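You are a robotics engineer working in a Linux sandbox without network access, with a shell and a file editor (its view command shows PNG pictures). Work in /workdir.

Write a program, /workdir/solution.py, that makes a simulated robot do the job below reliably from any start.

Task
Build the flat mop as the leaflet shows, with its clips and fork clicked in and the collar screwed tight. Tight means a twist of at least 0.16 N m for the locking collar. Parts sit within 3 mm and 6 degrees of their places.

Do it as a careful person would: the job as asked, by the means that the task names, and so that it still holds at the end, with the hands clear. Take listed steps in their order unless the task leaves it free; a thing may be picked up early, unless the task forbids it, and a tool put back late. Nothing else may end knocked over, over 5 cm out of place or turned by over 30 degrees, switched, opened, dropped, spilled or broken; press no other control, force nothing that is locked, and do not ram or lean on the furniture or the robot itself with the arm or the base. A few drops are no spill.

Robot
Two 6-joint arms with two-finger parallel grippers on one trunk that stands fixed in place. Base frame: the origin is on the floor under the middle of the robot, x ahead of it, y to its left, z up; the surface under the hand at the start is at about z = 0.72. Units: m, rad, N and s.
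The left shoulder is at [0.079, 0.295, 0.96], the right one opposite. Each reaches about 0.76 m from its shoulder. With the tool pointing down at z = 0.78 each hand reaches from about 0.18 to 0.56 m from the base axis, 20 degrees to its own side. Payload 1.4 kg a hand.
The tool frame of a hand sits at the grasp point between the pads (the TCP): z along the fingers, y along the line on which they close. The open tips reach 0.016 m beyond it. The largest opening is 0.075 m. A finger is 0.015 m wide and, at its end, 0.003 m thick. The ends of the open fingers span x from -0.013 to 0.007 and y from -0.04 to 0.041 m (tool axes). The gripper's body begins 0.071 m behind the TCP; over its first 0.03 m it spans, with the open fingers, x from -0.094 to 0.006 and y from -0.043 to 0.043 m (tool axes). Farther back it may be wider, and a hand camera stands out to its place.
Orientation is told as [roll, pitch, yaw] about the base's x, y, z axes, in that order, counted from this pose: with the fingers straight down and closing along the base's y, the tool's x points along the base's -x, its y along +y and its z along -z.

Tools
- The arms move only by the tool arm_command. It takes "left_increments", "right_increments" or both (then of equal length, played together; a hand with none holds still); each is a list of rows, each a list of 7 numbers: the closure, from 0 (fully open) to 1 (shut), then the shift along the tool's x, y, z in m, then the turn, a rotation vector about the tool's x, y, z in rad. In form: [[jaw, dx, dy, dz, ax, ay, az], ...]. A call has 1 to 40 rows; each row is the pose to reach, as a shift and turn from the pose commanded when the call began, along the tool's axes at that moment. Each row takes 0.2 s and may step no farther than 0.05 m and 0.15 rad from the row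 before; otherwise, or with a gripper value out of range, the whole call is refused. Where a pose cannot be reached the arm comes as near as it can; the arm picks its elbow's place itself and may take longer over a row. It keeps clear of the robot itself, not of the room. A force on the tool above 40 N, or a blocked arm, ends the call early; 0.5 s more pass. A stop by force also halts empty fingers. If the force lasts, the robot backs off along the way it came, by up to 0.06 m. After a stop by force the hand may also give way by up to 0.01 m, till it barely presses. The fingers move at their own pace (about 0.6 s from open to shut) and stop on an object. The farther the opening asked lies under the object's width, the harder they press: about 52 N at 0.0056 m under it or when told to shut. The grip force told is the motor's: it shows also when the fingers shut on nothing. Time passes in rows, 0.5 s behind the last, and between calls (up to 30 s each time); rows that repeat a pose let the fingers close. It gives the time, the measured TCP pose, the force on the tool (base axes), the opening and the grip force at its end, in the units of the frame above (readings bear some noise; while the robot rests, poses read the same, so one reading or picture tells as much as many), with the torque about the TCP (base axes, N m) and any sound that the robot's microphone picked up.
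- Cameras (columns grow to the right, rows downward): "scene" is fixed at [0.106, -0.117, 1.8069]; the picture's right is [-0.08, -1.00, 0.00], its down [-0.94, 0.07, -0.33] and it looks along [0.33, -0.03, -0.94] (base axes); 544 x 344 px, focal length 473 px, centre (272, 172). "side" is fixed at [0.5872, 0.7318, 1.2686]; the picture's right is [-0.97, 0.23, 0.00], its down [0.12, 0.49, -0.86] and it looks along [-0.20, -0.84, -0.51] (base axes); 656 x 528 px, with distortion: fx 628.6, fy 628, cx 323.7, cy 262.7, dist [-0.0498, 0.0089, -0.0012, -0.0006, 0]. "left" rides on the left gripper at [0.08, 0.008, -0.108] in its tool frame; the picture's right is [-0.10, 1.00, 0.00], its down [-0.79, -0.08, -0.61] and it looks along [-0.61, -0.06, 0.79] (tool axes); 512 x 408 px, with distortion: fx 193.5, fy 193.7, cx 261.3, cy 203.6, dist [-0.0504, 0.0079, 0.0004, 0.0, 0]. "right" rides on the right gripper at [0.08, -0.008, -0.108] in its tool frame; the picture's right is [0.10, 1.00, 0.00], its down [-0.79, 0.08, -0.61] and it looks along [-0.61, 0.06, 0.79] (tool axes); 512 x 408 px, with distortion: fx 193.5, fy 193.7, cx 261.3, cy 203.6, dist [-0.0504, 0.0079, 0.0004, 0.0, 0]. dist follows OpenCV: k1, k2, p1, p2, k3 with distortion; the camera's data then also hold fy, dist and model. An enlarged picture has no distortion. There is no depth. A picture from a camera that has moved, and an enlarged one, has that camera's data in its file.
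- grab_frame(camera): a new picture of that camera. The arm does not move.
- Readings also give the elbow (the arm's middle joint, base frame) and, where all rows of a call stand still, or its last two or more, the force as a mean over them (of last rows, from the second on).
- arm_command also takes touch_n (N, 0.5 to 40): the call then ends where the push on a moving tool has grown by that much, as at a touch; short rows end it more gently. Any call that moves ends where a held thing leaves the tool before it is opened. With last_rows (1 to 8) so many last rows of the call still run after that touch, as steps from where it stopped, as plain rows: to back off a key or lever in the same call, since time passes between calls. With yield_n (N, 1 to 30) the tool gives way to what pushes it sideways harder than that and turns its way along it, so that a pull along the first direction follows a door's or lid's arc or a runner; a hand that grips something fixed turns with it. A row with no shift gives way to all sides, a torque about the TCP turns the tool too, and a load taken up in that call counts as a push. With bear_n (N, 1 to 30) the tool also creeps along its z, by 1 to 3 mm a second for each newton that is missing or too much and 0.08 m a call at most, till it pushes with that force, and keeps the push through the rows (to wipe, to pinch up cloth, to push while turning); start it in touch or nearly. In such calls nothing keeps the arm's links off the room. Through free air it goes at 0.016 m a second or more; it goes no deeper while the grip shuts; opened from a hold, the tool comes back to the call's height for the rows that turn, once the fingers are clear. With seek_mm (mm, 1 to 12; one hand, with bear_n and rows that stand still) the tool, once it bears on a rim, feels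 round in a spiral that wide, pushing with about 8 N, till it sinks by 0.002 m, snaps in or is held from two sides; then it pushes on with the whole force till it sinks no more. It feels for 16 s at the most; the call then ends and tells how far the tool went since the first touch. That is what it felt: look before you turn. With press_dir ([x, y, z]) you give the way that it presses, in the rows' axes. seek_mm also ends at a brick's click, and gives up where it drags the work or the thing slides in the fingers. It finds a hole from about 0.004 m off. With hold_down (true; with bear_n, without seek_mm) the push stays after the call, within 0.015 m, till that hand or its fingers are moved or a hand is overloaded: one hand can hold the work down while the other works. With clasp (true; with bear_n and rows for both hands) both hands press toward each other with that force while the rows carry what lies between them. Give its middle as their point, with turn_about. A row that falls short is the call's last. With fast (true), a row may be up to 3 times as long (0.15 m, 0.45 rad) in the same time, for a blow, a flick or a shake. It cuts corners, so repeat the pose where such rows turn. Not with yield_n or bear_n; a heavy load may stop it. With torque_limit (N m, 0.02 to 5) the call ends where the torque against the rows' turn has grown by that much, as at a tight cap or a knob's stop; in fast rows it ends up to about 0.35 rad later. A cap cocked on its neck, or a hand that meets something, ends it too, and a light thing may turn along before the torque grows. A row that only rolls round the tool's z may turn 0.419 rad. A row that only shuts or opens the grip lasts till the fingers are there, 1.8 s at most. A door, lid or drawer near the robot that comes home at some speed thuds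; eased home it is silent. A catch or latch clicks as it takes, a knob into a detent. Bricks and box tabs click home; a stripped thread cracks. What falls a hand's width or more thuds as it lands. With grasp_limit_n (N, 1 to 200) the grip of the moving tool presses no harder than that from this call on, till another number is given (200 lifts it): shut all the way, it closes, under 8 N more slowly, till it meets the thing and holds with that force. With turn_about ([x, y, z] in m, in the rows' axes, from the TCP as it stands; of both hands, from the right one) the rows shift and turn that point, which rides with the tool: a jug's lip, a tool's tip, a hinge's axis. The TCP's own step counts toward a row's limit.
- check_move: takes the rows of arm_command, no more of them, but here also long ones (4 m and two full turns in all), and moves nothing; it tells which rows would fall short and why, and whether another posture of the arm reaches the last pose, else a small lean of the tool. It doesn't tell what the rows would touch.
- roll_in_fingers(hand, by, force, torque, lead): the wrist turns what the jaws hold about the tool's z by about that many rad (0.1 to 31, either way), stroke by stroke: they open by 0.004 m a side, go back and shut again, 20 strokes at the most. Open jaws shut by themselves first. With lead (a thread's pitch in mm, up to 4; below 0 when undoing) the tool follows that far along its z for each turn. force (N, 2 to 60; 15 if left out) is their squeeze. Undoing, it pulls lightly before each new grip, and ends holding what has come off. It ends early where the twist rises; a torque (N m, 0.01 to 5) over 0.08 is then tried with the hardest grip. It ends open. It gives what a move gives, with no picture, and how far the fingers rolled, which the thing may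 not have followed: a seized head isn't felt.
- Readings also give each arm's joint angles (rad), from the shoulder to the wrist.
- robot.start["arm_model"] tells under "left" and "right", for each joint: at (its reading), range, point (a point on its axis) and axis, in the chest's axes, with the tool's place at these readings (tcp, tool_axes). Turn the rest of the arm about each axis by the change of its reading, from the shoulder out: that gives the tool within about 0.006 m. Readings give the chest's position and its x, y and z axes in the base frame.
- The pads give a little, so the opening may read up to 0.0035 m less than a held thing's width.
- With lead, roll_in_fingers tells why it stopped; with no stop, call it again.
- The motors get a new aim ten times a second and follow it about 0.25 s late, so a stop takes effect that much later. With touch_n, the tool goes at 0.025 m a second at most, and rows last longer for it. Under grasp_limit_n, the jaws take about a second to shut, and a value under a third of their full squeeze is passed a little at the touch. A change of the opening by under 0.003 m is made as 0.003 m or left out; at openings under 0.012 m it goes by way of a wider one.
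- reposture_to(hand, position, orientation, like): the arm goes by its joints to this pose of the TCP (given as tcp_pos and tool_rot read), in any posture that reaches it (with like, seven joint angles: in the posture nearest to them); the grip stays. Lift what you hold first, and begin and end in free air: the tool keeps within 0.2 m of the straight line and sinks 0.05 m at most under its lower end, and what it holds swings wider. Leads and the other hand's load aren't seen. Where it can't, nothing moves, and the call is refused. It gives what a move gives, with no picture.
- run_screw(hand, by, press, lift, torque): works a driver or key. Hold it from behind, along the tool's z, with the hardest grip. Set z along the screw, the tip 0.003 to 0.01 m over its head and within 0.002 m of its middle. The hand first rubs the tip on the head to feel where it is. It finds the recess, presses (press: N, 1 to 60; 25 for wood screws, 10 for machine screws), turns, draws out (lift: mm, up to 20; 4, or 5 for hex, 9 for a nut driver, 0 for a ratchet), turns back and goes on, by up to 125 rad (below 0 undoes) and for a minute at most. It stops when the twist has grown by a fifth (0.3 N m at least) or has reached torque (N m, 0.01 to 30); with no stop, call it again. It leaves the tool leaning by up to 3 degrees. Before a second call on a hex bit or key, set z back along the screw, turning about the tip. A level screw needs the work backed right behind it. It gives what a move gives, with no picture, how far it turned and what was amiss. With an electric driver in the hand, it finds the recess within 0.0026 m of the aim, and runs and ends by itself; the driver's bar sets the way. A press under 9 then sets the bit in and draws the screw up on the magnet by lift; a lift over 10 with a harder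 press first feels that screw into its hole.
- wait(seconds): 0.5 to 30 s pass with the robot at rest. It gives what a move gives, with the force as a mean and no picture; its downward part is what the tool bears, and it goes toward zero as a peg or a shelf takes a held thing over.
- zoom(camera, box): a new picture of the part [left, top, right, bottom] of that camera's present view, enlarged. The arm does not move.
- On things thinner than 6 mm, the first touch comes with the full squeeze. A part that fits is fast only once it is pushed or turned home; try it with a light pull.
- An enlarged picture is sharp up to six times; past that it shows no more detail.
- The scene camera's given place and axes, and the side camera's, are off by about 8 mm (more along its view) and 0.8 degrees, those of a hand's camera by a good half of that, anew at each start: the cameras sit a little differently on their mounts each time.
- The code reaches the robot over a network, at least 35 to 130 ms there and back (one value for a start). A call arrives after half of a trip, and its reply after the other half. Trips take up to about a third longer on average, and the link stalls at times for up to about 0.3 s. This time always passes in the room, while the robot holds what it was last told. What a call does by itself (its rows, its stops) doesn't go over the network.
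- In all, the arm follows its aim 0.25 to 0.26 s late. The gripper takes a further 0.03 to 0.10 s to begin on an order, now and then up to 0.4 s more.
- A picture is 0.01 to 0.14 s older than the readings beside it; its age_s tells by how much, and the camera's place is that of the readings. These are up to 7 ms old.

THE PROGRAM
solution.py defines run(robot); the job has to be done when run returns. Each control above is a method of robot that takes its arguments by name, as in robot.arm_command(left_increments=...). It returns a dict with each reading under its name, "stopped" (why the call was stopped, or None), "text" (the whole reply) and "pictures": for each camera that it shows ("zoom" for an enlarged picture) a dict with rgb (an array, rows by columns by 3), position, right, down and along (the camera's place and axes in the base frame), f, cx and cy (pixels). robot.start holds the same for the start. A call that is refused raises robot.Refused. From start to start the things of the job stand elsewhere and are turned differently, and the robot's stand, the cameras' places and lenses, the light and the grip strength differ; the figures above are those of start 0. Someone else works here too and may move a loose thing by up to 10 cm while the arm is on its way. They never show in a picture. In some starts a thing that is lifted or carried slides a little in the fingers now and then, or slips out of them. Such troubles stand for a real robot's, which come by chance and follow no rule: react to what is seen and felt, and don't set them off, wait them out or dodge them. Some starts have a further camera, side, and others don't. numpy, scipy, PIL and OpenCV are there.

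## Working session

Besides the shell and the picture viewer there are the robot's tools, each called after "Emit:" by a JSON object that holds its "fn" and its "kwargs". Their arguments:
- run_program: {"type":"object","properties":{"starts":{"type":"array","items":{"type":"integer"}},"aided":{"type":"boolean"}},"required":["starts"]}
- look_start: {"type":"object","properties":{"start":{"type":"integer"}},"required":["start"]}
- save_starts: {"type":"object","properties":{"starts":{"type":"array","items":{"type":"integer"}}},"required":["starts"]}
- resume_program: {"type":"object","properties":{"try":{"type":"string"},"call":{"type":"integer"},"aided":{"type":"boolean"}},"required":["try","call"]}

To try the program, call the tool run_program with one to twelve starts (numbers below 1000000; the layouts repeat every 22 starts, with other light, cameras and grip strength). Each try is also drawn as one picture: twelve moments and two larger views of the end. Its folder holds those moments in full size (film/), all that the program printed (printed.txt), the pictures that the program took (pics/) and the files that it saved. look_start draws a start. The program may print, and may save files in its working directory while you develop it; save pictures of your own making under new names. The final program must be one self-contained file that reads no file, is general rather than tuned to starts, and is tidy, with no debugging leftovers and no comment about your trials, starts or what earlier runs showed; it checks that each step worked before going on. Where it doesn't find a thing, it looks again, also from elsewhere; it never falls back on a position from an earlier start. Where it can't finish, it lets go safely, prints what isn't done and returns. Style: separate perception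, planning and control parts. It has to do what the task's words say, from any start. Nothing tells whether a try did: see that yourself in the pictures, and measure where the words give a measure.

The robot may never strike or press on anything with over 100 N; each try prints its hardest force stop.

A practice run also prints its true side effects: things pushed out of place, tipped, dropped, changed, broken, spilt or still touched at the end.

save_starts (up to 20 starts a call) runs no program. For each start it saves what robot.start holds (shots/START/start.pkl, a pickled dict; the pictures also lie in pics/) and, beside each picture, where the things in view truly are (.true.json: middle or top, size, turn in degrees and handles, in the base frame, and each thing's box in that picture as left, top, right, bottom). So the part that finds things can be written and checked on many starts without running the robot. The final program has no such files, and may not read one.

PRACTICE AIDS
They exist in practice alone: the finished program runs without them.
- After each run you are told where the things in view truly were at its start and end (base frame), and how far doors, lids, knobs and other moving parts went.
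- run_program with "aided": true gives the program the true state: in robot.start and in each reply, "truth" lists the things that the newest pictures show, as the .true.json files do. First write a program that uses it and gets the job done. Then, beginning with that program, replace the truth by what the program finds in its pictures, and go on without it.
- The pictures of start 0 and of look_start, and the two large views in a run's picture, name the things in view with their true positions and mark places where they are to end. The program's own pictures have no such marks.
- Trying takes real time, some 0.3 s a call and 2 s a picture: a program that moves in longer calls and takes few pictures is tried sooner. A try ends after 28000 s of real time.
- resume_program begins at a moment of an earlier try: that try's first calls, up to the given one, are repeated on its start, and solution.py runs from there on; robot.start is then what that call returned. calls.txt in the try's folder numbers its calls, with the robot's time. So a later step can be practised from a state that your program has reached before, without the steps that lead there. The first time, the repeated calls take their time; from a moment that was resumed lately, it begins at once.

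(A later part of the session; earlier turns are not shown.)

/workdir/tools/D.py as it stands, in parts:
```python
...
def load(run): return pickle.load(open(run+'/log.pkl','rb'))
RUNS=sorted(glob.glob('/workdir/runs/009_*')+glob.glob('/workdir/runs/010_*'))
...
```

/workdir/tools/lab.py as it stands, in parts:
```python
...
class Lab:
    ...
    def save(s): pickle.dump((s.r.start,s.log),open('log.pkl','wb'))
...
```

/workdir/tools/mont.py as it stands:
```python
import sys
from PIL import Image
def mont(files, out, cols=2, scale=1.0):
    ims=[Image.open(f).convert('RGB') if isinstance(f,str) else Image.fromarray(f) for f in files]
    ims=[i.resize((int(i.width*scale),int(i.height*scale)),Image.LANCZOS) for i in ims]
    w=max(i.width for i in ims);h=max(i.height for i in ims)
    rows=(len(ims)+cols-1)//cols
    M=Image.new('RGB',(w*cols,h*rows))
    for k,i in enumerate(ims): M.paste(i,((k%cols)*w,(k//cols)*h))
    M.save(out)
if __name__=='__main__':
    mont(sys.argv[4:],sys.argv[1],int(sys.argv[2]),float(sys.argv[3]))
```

View /workdir/start0/pics/000_scene.png

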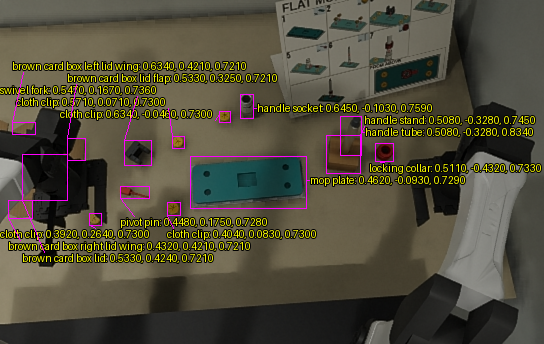

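View /workdir/start0/pics/000_side.png

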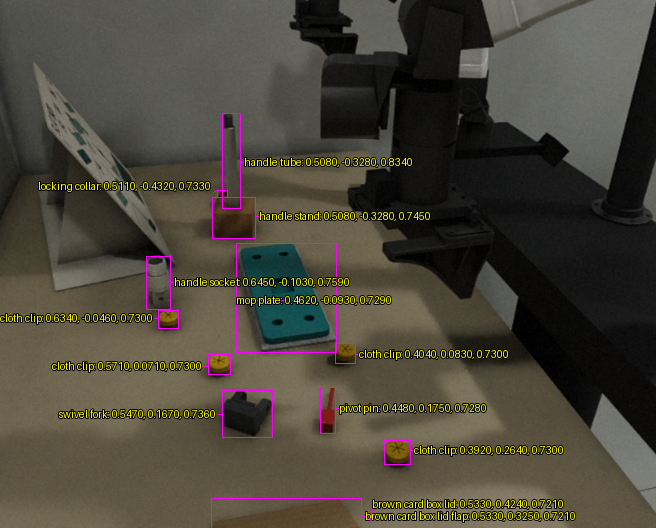

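```bash
cd /workdir && cat tools/D.py tools/S.py; ls runs view shots | head -100; cat /tmp/t8.py; cat shots/0/pics/*scene*.true.json 2>/dev/null | head -60
```

```text
from S import *
import os
def load(run): return pickle.load(open(run+'/log.pkl','rb'))
RUNS=sorted(glob.glob('/workdir/runs/009_*')+glob.glob('/workdir/runs/010_*'))
G=lambda a,g=0.65:((np.asarray(a)/255.)**g*255).astype(np.uint8)
KN={'mop plate':PLATE,'cloth clip':CLIP,'swivel fork':FORK,'handle socket':SOCKET,'pivot pin':PIN,'handle tube':TUBE,'locking collar':COLLAR,'handle stand':STAND}
BY={k.name:k for k in KN.values()}
def campose(c): return pose(Rotation.from_matrix(np.c_[c['right'],c['down'],c['along']]).as_matrix(),c['position'])
def tpose(t):
    k=KN[t['name']]; R=rot(Z*t['yaw']*DEG)@(rot(X*np.pi/2) if t['tilt']>45 else np.eye(3)); return pose(R,t['centre']-R@k.middle)
def things(log): return [(KN[t['name']],tpose(t)) for l in log if l['tag']=='things' for t in l['things'] if t['name'] in KN]
def tchroma(log,cam):
    c=[l for l in log if l['tag']=='wide' and l['cam']==cam][0]['pic']; v=View(c['rgb'],campose(c),c['f'],(c['cx']-.5,c['cy']-.5),(0,0))
    uv=v.project(disc(0.2,0.01)+[0.45,-0.1,0.72]); uv=uv[v.shows(uv)]; a,b=chroma(sample(v.image,uv)); return np.median(a),np.median(b)
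def mkview(log,l,cam=None):
    c=l['pic']; h=l['cam']; bl=[s.moved(l['read'][h]) for s in finger_solids(l['width'][h])] if h in HANDS else []
    v=View(c['rgb'],campose(c),c['f'],(c['cx']-.5,c['cy']-.5),tchroma(log,h),bl); v.rgb=c['rgb']
    if cam is not None:
        D=cam@inv(v.camera); v.camera=cam; v.blockers=[s.moved(D) for s in v.blockers]
    return v
def overlay(v,shape,T,txt='',blockers=(),im=None,g=0.65):
    im=G(np.clip(v.image,0,255),g).copy() if im is None else im; e=visible_edges(shape,T,v,blockers)
    for p,w in zip(e.uv,e.weight): cv2.circle(im,(int(round(p[0])),int(round(p[1]))),1,(0,255,0) if w==1 else (255,0,255),-1)
    cv2.putText(im,txt,(4,24),0,0.8,(255,255,0),2); return im
def calibrated(r,log):
    pl=pickle.load(open('/tmp/plates.pkl','rb')); c=Calibration(); P=[T for k,T in things(log) if k is PLATE][0]; c.state[-3:]=P[0,3],P[1,3],heading(P[:3,0]); c.spread[-3:,-3:]=np.diag([4e-4,4e-4,.006])**2
    for i,l in enumerate(log):
        if l['tag']=='plate':
            h=l['cam']; rd=l['read'][h]; c.update(h,rd,Fit(c.tool(h,rd)@inv(rd)@pl[r,i][0],pl[r,i][1],1,1,99))
    return c
def calview(log,l,c):
    h=l['cam']; return mkview(log,l,c.tool(h,l['read'][h])@inv(l['read'][h])@campose(l['pic'])) if h in HANDS else mkview(log,l)
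import sys; sys.path.insert(0,'/workdir/tools')
import glob as _g
for _f in sorted(_g.glob('/workdir/src/[a-z]_*.py')): exec(compile(open(_f).read(),_f,'exec'))
from mont import mont
import pickle,time,glob,json
np.set_printoptions(precision=3,suppress=True,linewidth=170)
runs:
002_start0
003_start0
004_start0
005_start0
006_start0
007_start1
007_start12
007_start7
008_start1
008_start12
008_start7
009_start1
009_start3
010_start11
010_start14
010_start15
010_start17
010_start18
010_start2
010_start5
010_start9

shots:
0
1
10
11
12
13
14
15
16
17
18
19
2
3
4
5
6
7
8
9

view:
a.png
b.png
c.png
from D import *
COUNT={CLIP:4}; ims=[]
for r in RUNS:
    st,log=load(r); c=calibrated(r,log); th=things(log); t0=time.time()
    V={cam:[calview(log,l,c) for l in log if l['tag']=='survey' and l['cam']==cam] for cam in('scene',)+HANDS}
    o=[]
    wide=[mkview(log,log[0])]; known=[]
    for k,vs in ((PLATE,wide),(LEAFLET,wide),(STAND,wide),*[(k,V['right']+V['left']+V['scene']) for k in (CLIP,COLLAR,PIN,FORK,SOCKET)]):
        n=COUNT.get(k,1); F=search(k,vs,known,n,doubt=10 if vs is wide else 3)
        e=[min([np.linalg.norm((apply(T,k.middle)-f.middle)[:2]) for kk,T in th if kk is k],default=0)*1000 for f in F]
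        o.append(k.name[:3]+' '+' '.join('%.2f%s'%(f.score,'/%.0f'%x if x<35 else '!') for f,x in list(zip(F,e))[:n+1])); 
        if k is LEAFLET: o.append(str(F[0].pose[:2,3].round(2)))
        if vs is wide and k is not LEAFLET: known+=[Thing(k,T) for kk,T in th if kk is k]
        else: known+=F[:n]
        if k is STAND: known+=[Thing(kk,T) for kk,T in th if kk is TUBE]
    b=bare_table(V['right']+V['left']+V['scene']); ims.append(np.dstack([b[::-1,::-1]*255]*3).astype(np.uint8))
    print(r[-2:],'%.0fs'%(time.time()-t0),*o,'edge %.2f'%right_edge(b))
mont(ims,'/workdir/view/a.png',4,0.7)
{"time_s": 0.0, "things": [{"name": "mop plate", "centre": [0.462, -0.093, 0.729], "size": [0.272, 0.107, 0.018], "yaw": -89.0, "tilt": 0, "foot_top_z": [0.72, 0.738], "box": [190, 156, 306, 208]}, {"name": "handle socket", "centre": [0.645, -0.103, 0.759], "size": [0.032, 0.032, 0.078], "yaw": 95.0, "tilt": 0, "foot_top_z": [0.72, 0.798], "box": [240, 94, 253, 118]}, {"name": "pivot pin", "centre": [0.448, 0.175, 0.728], "size": [0.07, 0.016, 0.016], "yaw": 70.0, "tilt": 0, "foot_top_z": [0.72, 0.736], "box": [120, 186, 149, 198]}, {"name": "handle tube", "centre": [0.508, -0.328, 0.834], "size": [0.022, 0.022, 0.212], "yaw": -101.0, "tilt": 0, "foot_top_z": [0.728, 0.94], "box": [340, 116, 361, 155]}, {"name": "cloth clip", "centre": [0.404, 0.083, 0.73], "size": [0.028, 0.028, 0.019], "yaw": 164.0, "tilt": 0, "foot_top_z": [0.72, 0.739], "box": [167, 202, 180, 215]}, {"name": "cloth clip", "centre": [0.634, -0.046, 0.73], "size": [0.028, 0.028, 0.019], "yaw": 58.0, "tilt": 0, "foot_top_z": [0.72, 0.739], "box": [219, 111, 230, 122]}, {"name": "cloth clip", "centre": [0.571, 0.071, 0.73], "size": [0.028, 0.028, 0.019], "yaw": -161.0, "tilt": 0, "foot_top_z": [0.72, 0.739], "box":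 [172, 136, 184, 148]}, {"name": "cloth clip", "centre": [0.392, 0.264, 0.73], "size": [0.028, 0.028, 0.019], "yaw": -153.0, "tilt": 0, "foot_top_z": [0.72, 0.739], "box": [89, 213, 101, 225]}, {"name": "swivel fork", "centre": [0.547, 0.167, 0.736], "size": [0.043, 0.033, 0.044], "yaw": -36.0, "tilt": 90, "foot_top_z": [0.72, 0.753], "box": [124, 140, 151, 165]}, {"name": "locking collar", "centre": [0.511, -0.432, 0.733], "size": [0.039, 0.039, 0.027], "yaw": 143.0, "tilt": 0, "foot_top_z": [0.72, 0.747], "box": [375, 143, 393, 161]}, {"name": "brown card box lid flap", "centre": [0.533, 0.325, 0.721], "handles": [[0.533, 0.312, 0.721]], "moves": "turns", "axis": [-1.0, 0.0, 0.0], "pivot": [0.533, 0.345, 0.721], "now": 0.0, "shut_open": [90.0, 0.0], "box": [67, 138, 85, 160]}, {"name": "brown card box right lid wing", "centre": [0.432, 0.421, 0.721], "handles": [[0.418, 0.41, 0.721]], "moves": "turns", "axis": [0.0, 1.0, 0.0], "pivot": [0.451, 0.424, 0.721], "now": 0.0, "shut_open": [90.0, 0.0], "box": [8, 200, 32, 218]}, {"name": "handle stand", "centre": [0.508, -0.328, 0.745], "size": [0.07, 0.07, 0.05], "yaw": -101.0, "tilt": 0, "foot_top_z": [0.72, 0.77], "box": [326, 135, 360, 173]}, {"name": "brown card box lid", "centre": [0.533, 0.424, 0.721], "moves": "turns", "axis": [-1.0, 0.0, 0.0], "pivot": [0.533, 0.503, 0.721], "now": 0.0, "shut_open": [90.0, 0.0], "box": [22, 154, 67, 200]}, {"name": "brown card box right back ear", "centre": [0.422, 0.528, 0.721], "handles": [[0.426, 0.507, 0.721]], "moves": "turns", "axis": [-1.0, 0.0, 0.0], "pivot": [0.421, 0.556, 0.721], "now": 0.0, "shut_open": [90.0, 0.0]}, {"name": "brown card box left lid wing", "centre": [0.634, 0.421, 0.721], "handles": [[0.648, 0.41, 0.721]], "moves": "turns", "axis": [0.0, -1.0, 0.0], "pivot":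 [0.615, 0.424, 0.721], "now": 0.0, "shut_open": [90.0, 0.0], "box": [12, 122, 35, 134]}]}
```

```bash
cd /workdir && ls runs/002_start0 runs/002_start0/pics runs/003_start0/pics runs/004_start0/pics runs/005_start0/pics | head -150; cat tools/mont.py; cat tools/lab.py
```

```text
runs/002_start0:
calls.txt
film
film.png
pics
printed.txt
solution.py

runs/002_start0/pics:
000_left.json
000_left.png
000_right.json
000_right.png
000_scene.json
000_scene.png
000_side.json
000_side.png
001_zoom.json
001_zoom.png
002_zoom.json
002_zoom.png
003_zoom.json
003_zoom.png
004_zoom.json
004_zoom.png
005_zoom.json
005_zoom.png
006_zoom.json
006_zoom.png
007_zoom.json
007_zoom.png
008_zoom.json
008_zoom.png
009_zoom.json
009_zoom.png
010_zoom.json
010_zoom.png
011_zoom.json
011_zoom.png
012_zoom.json
012_zoom.png

runs/003_start0/pics:
000_left.json
000_left.png
000_right.json
000_right.png
000_scene.json
000_scene.png
000_side.json
000_side.png
006_left.json
006_left.png
007_side.json
007_side.png
008_right.json
008_right.png

runs/004_start0/pics:
000_left.json
000_left.png
000_right.json
000_right.png
000_scene.json
000_scene.png
000_side.json
000_side.png
003_zoom.json
003_zoom.png
006_zoom.json
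006_zoom.png
008_zoom.json
008_zoom.png
011_zoom.json
011_zoom.png
013_zoom.json
013_zoom.png
014_right.json
014_right.png
017_zoom.json
017_zoom.png

runs/005_start0/pics:
000_left.json
000_left.png
000_right.json
000_right.png
000_scene.json
000_scene.png
000_side.json
000_side.png
002_zoom.json
002_zoom.png
005_zoom.json
005_zoom.png
006_zoom.json
006_zoom.png
008_zoom.json
008_zoom.png
011_zoom.json
011_zoom.png
013_zoom.json
013_zoom.png
014_zoom.json
014_zoom.png
017_zoom.json
017_zoom.png
023_right.json
023_right.png
032_right.json
032_right.png
import sys
from PIL import Image
def mont(files, out, cols=2, scale=1.0):
    ims=[Image.open(f).convert('RGB') if isinstance(f,str) else Image.fromarray(f) for f in files]
    ims=[i.resize((int(i.width*scale),int(i.height*scale)),Image.LANCZOS) for i in ims]
    w=max(i.width for i in ims);h=max(i.height for i in ims)
    rows=(len(ims)+cols-1)//cols
    M=Image.new('RGB',(w*cols,h*rows))
    for k,i in enumerate(ims): M.paste(i,((k%cols)*w,(k//cols)*h))
    M.save(out)
if __name__=='__main__':
    mont(sys.argv[4:],sys.argv[1],int(sys.argv[2]),float(sys.argv[3]))
import numpy as np, pickle
from scipy.spatial.transform import Rotation as Rot
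R0=np.diag([-1.,1,-1])
def T_(R,p):
    T=np.eye(4);T[:3,:3]=R;T[:3,3]=p;return T
def rpy(v): return Rot.from_euler('xyz',v).as_matrix()@R0
def torpy(R): return Rot.from_matrix(R@R0).as_euler('xyz')
def tool(p,yaw=0,tilt=0,roll=0):
    return T_(Rot.from_euler('z',yaw,degrees=True).as_matrix()@Rot.from_euler('y',-tilt,degrees=True).as_matrix()@R0@Rot.from_euler('z',roll,degrees=True).as_matrix(),p)
class Lab:
    def __init__(s,robot):
        s.r=robot; s.last=robot.start; s.log=[]
        s.cmd={h:s.meas(h) for h in ('left','right')}; s.jaw={'left':0,'right':0}
    def meas(s,h): return T_(rpy(s.last[h+'_tool_rot']),s.last[h+'_tcp_pos'])
    def rec(s,r,tag):
        if 'left_tcp_pos' in r: s.last=r
        s.log.append(dict(tag=tag,cmd={k:v.copy() for k,v in s.cmd.items()},r=r)); return r
    def rows(s,h,T,step=0.03,astep=0.1,hold=0):
        D=np.linalg.inv(s.cmd[h])@T; rv=Rot.from_matrix(D[:3,:3]).as_rotvec()
        n=int(max(1,np.ceil(np.linalg.norm(D[:3,3])/step),np.ceil(np.linalg.norm(rv)/astep)))
        rows=[[s.jaw[h],*(D[:3,3]*k/n),*(rv*k/n)] for k in range(1,n+1)]
        return [[float(x) for x in r] for r in rows+[rows[-1]]*hold]
    def go(s,h,T,tag='',step=0.03,astep=0.1,hold=0,**kw):
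        r=s.r.arm_command(**{h+'_increments':s.rows(h,T,step,astep,hold)},**kw); s.cmd[h]=T.copy(); return s.rec(r,tag)
    def rep(s,h,T,tag='',**kw):
        r=s.r.reposture_to(hand=h,position=[float(x) for x in T[:3,3]],orientation=[float(x) for x in torpy(T[:3,:3])],**kw); s.cmd[h]=T.copy(); return s.rec(r,tag)
    def zoom(s,cam,box,tag=''): return s.rec(s.r.zoom(camera=cam,box=[int(x) for x in box]),tag)
    def grab(s,cam,tag=''): return s.rec(s.r.grab_frame(camera=cam),tag)
    def err(s,h):
        M=s.meas(h);C=s.cmd[h]
        return np.round((M[:3,3]-C[:3,3])*1000,1),np.round(np.degrees(Rot.from_matrix(M[:3,:3]@C[:3,:3].T).as_rotvec()),2)
    def save(s): pickle.dump((s.r.start,s.log),open('log.pkl','wb'))
def truth(r,name):
    return [t for t in r['truth'] if t['name']==name]
CAM={'left':np.array([0.08,0.008,-0.108]),'right':np.array([0.08,-0.008,-0.108])}
def look(L,h,p,d,yaw,tilt,size,tag,up=0.0):
    T=tool([0,0,0],yaw,tilt); a=-CAM[h]/np.linalg.norm(CAM[h])
    T[:3,3]=np.array(p)-T[:3,:3]@(a*d+np.array([up,0,0]))
    r=L.go(h,T)
    if r['stopped'] or 'out of reach' in r['text']: print(tag,r['stopped'],r['text'][-300:])
    c=L.r.start['pictures'][h]; M=L.meas(h)
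    S=T_(rpy(L.r.start[h+'_tool_rot']),L.r.start[h+'_tcp_pos'])
    C=M@np.linalg.inv(S)@T_(np.c_[c['right'],c['down'],c['along']],c['position'])
    v=C[:3,:3].T@(np.array(p)-C[:3,3]); u=c['cx']+c['f']*v[0]/v[2]; w=c['cy']+c['f']*v[1]/v[2]; s=c['f']*size/v[2]/2
    return L.zoom(h,[max(0,u-s*1.25),max(0,w-s),min(512,u+s*1.25),min(408,w+s)],tag)
```

```bash
cd /workdir && python tools/mont.py view/a.png 4 0.7 runs/002_start0/pics/0{01,02,03,04,05,06,07,08,09,10,11,12}_zoom.png; python - <<'E'
from PIL import Image
import numpy as np
im=np.array(Image.open('/workdir/view/a.png'))/255.
Image.fromarray((im**0.7*255).astype('uint8')).save('/workdir/view/a.png'); print(im.shape)
E
```

```text
(1104, 1836, 3)
```

View /workdir/view/a.png

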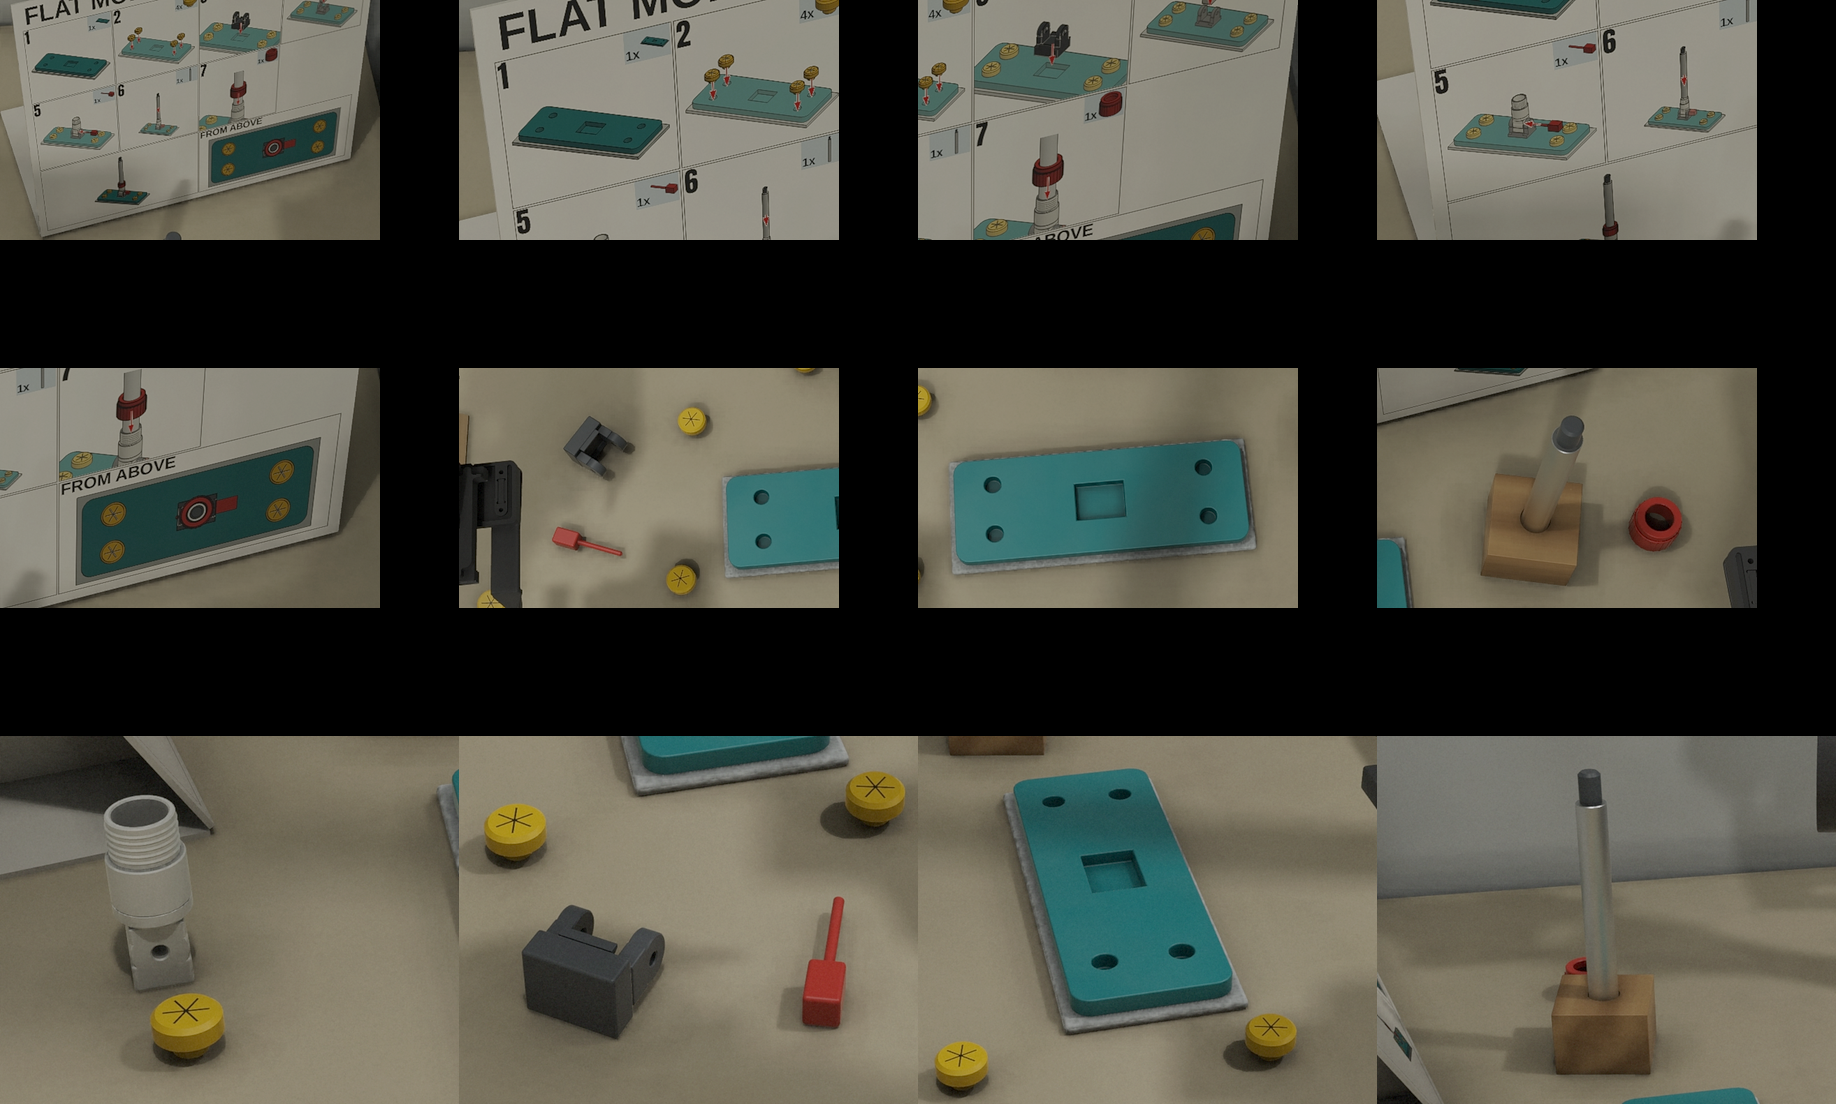

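```bash
cd /workdir && for i in 1 2 3 4 5 6 7; do echo "--- t$i"; cat /tmp/t$i.py | head -24; done | cut -c1-260 | head -120; tools/py - <<'E'
from D import *
st,log=load(RUNS[0]); print(st.keys()); print({k:(v.shape if hasattr(v,'shape') else v) for k,v in st['pictures']['left'].items()}); print({k:(v.shape if hasattr(v,'shape') else v) for k,v in st['pictures']['scene'].items()})
print({k:(v.shape if hasattr(v,'shape') else v) for k,v in log[12]['pic'].items()})
E
```

```text
--- t1
from D import *
ims=[];out={}
for r in RUNS:
    st,log=load(r); P=[T for k,T in things(log) if k is PLATE][0]; o=[]
    for i,l in enumerate(log):
        if l['tag']=='plate':
            v=mkview(log,l); t=time.time(); f=find_near(PLATE,[turn(Z*a,P[:3,3])@P for a in(-.1,0,.1)],v,0.05,10); t=time.time()-t
            o.append('%.2f'%f.score); out[r,i]=f
            if f.score<0.6: ims.append(overlay(v,PLATE.shape,f.pose,'%s %.2f %.2f'%(r[-2:],f.support,f.colour)))
    print(r[-7:],*o,'%.2fs'%t)
pickle.dump({k:(f.pose,f.information,f.score) for k,f in out.items()},open('/tmp/plates.pkl','wb'))
if ims: mont(ims[:15],'/workdir/view/a.png',5,0.6)
--- t2
from D import *
from scipy.optimize import least_squares
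pl=pickle.load(open('/tmp/plates.pkl','rb'))
def grav(h,q):
    F=links(h,q); m=[(1,Z*0.13,1.5),(2,Z*0.12,1.0),(3,Z*0.04,0.5),(4,0*Z,0.4),(6,mm(-40,0,-90),0.7)]; t=np.zeros(6)
    for j,ax in enumerate((Z,Y,Y,Y,X,Z)):
        for k,o,w in m:
            if k>=j: t[j]+=np.cross(apply(F[k],o)-F[j,:3,3],-9.8*w*Z)@(F[j,:3,:3]@ax)
    return t
def model(h,read,x):
    q=inverse(h,read)[0]; T=forward(h,q+x[:6]+np.r_[0,x[17:21],0]*grav(h,q))
    return shift(x[6:9])@turn(np.r_[x[9:11],0],ARM_BASE[h])@T@nudge(np.eye(4),x[11:17])
for name,sg in (('base',[1e-9]*4),('grav',[0.003,0.003,0.01,0.01])):
  S=np.r_[.02,.02,.02,.05,.03,.03,[.006]*3,[.01]*2,[.004]*3,[.01]*3,sg]; R=[];XS=[];LOO=[]
  for r in RUNS:
    st,log=load(r); P=[T for k,T in things(log) if k is PLATE][0]
    for h in HANDS:
        obs=[(l['read'][h],inv(l['read'][h])@pl[r,i][0]) for i,l in enumerate(log) if l['tag']=='plate' and l['cam']==h]
        if not obs: continue
        def res(x,obs):
            PP=nudge(P,np.r_[x[21:23]*.0004,0,0,0,x[23]*.006])
            return np.concatenate([x]+[gap(model(h,a,x[:21]*S)@b,PP)/np.r_[[.001]*3,[.003]*3] for a,b in obs])
        x=least_squares(res,np.zeros(24),args=(obs,)).x; XS.append(x[:21]*S); R+=list(res(x,obs)[24:].reshape(-1,6))
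        for k in range(len(obs)):
--- t3
from D import *
ims=[];R={};rng=np.random.default_rng(0);out={}
for r in RUNS:
    st,log=load(r); c=calibrated(r,log); th=things(log)
    for i,l in enumerate(log):
        if l['tag'] in('clip','fork','socket','pin','collar','stand'):
            k=BY[l['tag']]; T=min([T for kk,T in th if kk is k],key=lambda T:np.linalg.norm(apply(T,k.middle)-l['target'])); v=calview(log,l,c)
            if r.endswith('start9') and l['cam']=='left': continue
            bl=[s.moved(TT) for kk,TT in th if TT is not T for s in kk.shape.solids]
            t=time.time(); f=find_near(k,rest_poses(k,l['target']+rng.normal(size=3)*.004,1),v,0.016,2,bl); t=time.time()-t
            e=(apply(f.pose,k.middle)-l['target'])*1000; dy=wrap(heading(f.pose[:3,0])-heading(T[:3,0]),k.period if k is not FORK and k.period else 2*np.pi)/DEG*(k.period>0)
            R.setdefault(k.name,[]).append([*e,dy,f.support,f.colour,t]); out[r,i]=f.pose
            if f.score<0.55 or np.linalg.norm(e)>6 or abs(dy)>5: ims.append(overlay(v,k.shape,f.pose,'%s %.2f %.2f e%.0f y%.0f'%(r[-2:],f.support,f.colour,np.linalg.norm(e),dy),bl))
for k,v in R.items(): v=np.array(v); print(k,len(v),'med',np.median(v,0).round(2),'mad',np.median(abs(v-np.median(v,0)),0).round(2),'min',v[:,4:6].min(0))
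pickle.dump(out,open('/tmp/fits.pkl','wb'))
print(len(ims)); mont(ims[:20],'/workdir/view/a.png',5,0.6)
--- t4
from D import *
ims=[]
FS=lambda w: body(DARK,finger_solids(w),0)
for r in RUNS[:3]:
    st,log=load(r); L=[l for l in log if l['tag']=='fingers']
    for l in L[:3]:
        v=mkview(log,l); v.blockers=[]; ims.append(overlay(v,FS(l['width'][l['cam']]),l['read'][l['cam']],'%.1f'%(l['width'][l['cam']]*1000),g=0.45))
mont(ims[:6],'/workdir/view/a.png',3,1)
--- t5
from D import *
from scipy.optimize import least_squares
def tipshape(p,w):
    xa,xb,t0,xc,xd,t1=p; ZB=-3
    s=body(DARK,[Solid(mm(*[(x,sd*(w*500+y),z) for x,z,t in((xa,16,t0),(xb,16,t0*.6),(xc,ZB,t1),(xd,ZB,t1*.6)) for y in(0,t)])) for sd in(-1,1)],0,1.2*MM)
    s.edges=s.edges[s.edges[:,2]>(ZB+.5)*MM]; return s
D_=[]
for r in RUNS:
    st,log=load(r)
    for h in HANDS:
        L=[l for l in log if l['tag']=='fingers' and l['cam']==h][:3]; vs=[]
        for l in L:
            v=mkview(log,l); v.blockers=[]; v.camera=inv(l['read'][h])@v.camera; vs.append((v,l['width'][h]))
        D_.append(vs)
p=np.array([5,-5,2.3,7,-20,6.]); pr=belief(3*MM,.4*DEG)
def mount(vs,p):
    v,w=vs[0]; sh=tipshape(p,w); c=v.camera
    off=np.vstack([disc(9*MM,1.5*MM,c[:3,0],c[:3,1])+d*MM*c[:3,2] for d in(-6,-3,0,3,6)])
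    T=match(sh,[np.eye(4)],off,v,2*MM)[0]; return fit_edges(sh,T,[v],pr,2.5*MM,(),np.eye(4))
Ts=[mount(vs,p).pose for vs in D_]
for it in range(5):
    H=np.eye(6)/9; g=np.zeros(6)
    for n,vs in enumerate(D_):
        A=np.zeros((12,12)); b=np.zeros(12); T=Ts[n]
--- t6
from D import *
from scipy.optimize import least_squares
pl=pickle.load(open('/tmp/plates.pkl','rb')); M={}; sup=[]
for r in RUNS:
    st,log=load(r)
    for h in HANDS:
        l=[l for l in log if l['tag']=='fingers' and l['cam']==h][0]; v=mkview(log,l); v.blockers=[]; v.camera=inv(l['read'][h])@v.camera
        f=fit_fingertips(v,l['width'][h]); M[r,h]=inv(f.pose); sup.append(f.support)
print(np.round(sup,2)); pickle.dump(M,open('/tmp/mounts.pkl','wb'))
def model(h,read,x):
    q=inverse(h,read)[0]; T=forward(h,q+x[:6]); return shift(x[6:9])@turn(np.r_[x[9:11],0],ARM_BASE[h])@T@nudge(np.eye(4),x[11:17])
for name,fl,bs in (('free',.004,.006),('tight',.0015,.006),('tight,base',.0015,.002)):
  S=np.r_[.015,.015,.015,.045,.025,.045,[bs]*3,[.008]*2,[fl]*3,[.007]*3]; R=[];XS=[];LOO=[]
  for r in RUNS:
    st,log=load(r); P=[T for k,T in things(log) if k is PLATE][0]
    for h in HANDS:
        obs=[(l['read'][h],M[r,h]@inv(l['read'][h])@pl[r,i][0]) for i,l in enumerate(log) if l['tag']=='plate' and l['cam']==h]
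        if not obs: continue
        def res(x,obs):
            PP=nudge(P,np.r_[x[17:19]*.0004,0,0,0,x[19]*.006])
            return np.concatenate([x]+[gap(model(h,a,x[:17]*S)@b,PP)/np.r_[[.001]*3,[.003]*3] for a,b in obs])
        x=least_squares(res,np.zeros(20),args=(obs,)).x; XS.append(x[:17]*S); R+=list(res(x,obs)[20:].reshape(-1,6))
        for k in range(len(obs)):
            x=least_squares(res,x,args=(obs[:k]+obs[k+1:],),max_nfev=3).x; LOO.append(res(x,obs[k:k+1])[20:])
--- t7
from D import *
ims=[]
sheet=body(CLOTH,[Solid(mm(*[(x+d,y,z) for x,z in((0,2),(134,265)) for y in(-210,210) for d in(0,1)]))],0,8*MM)
for r,(x,y,a) in zip(('009_start3','010_start9','010_start18'),((.74,-.42,0),(.66,-.55,0),(.69,-.24,0))):
    st,log=load('/workdir/runs/'+r); l=log[0]; v=mkview(log,l)
dict_keys(['stopped', 'text', 'time', 'left_tcp_pos', 'left_tool_rot', 'left_wrist_force', 'left_torque', 'left_gripper_width', 'left_gripper_force', 'left_joint angles', 'left_elbow', 'right_tcp_pos', 'right_tool_rot', 'right_wrist_force', 'right_torque', 'right_gripper_width', 'right_gripper_force', 'right_joint angles', 'right_elbow', 'chest position', 'chest axes', 'truth', 'pictures', 'arm_model'])
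{'position': (3,), 'right': (3,), 'down': (3,), 'along': (3,), 'f': 193.5, 'cx': 261.3, 'cy': 203.6, 'fy': 193.7, 'dist': (5,), 'model': 'radial', 'age_s': 0.036, 'rgb': (408, 512, 3)}
{'position': (3,), 'right': (3,), 'down': (3,), 'along': (3,), 'f': 313.4, 'cx': 272.0, 'cy': 172.0, 'age_s': 0.046, 'rgb': (344, 544, 3)}
{'position': (3,), 'right': (3,), 'down': (3,), 'along': (3,), 'f': 317.2, 'cx': 468.9, 'cy': 363.2, 'age_s': 0.046, 'rgb': (410, 512, 3)}
```

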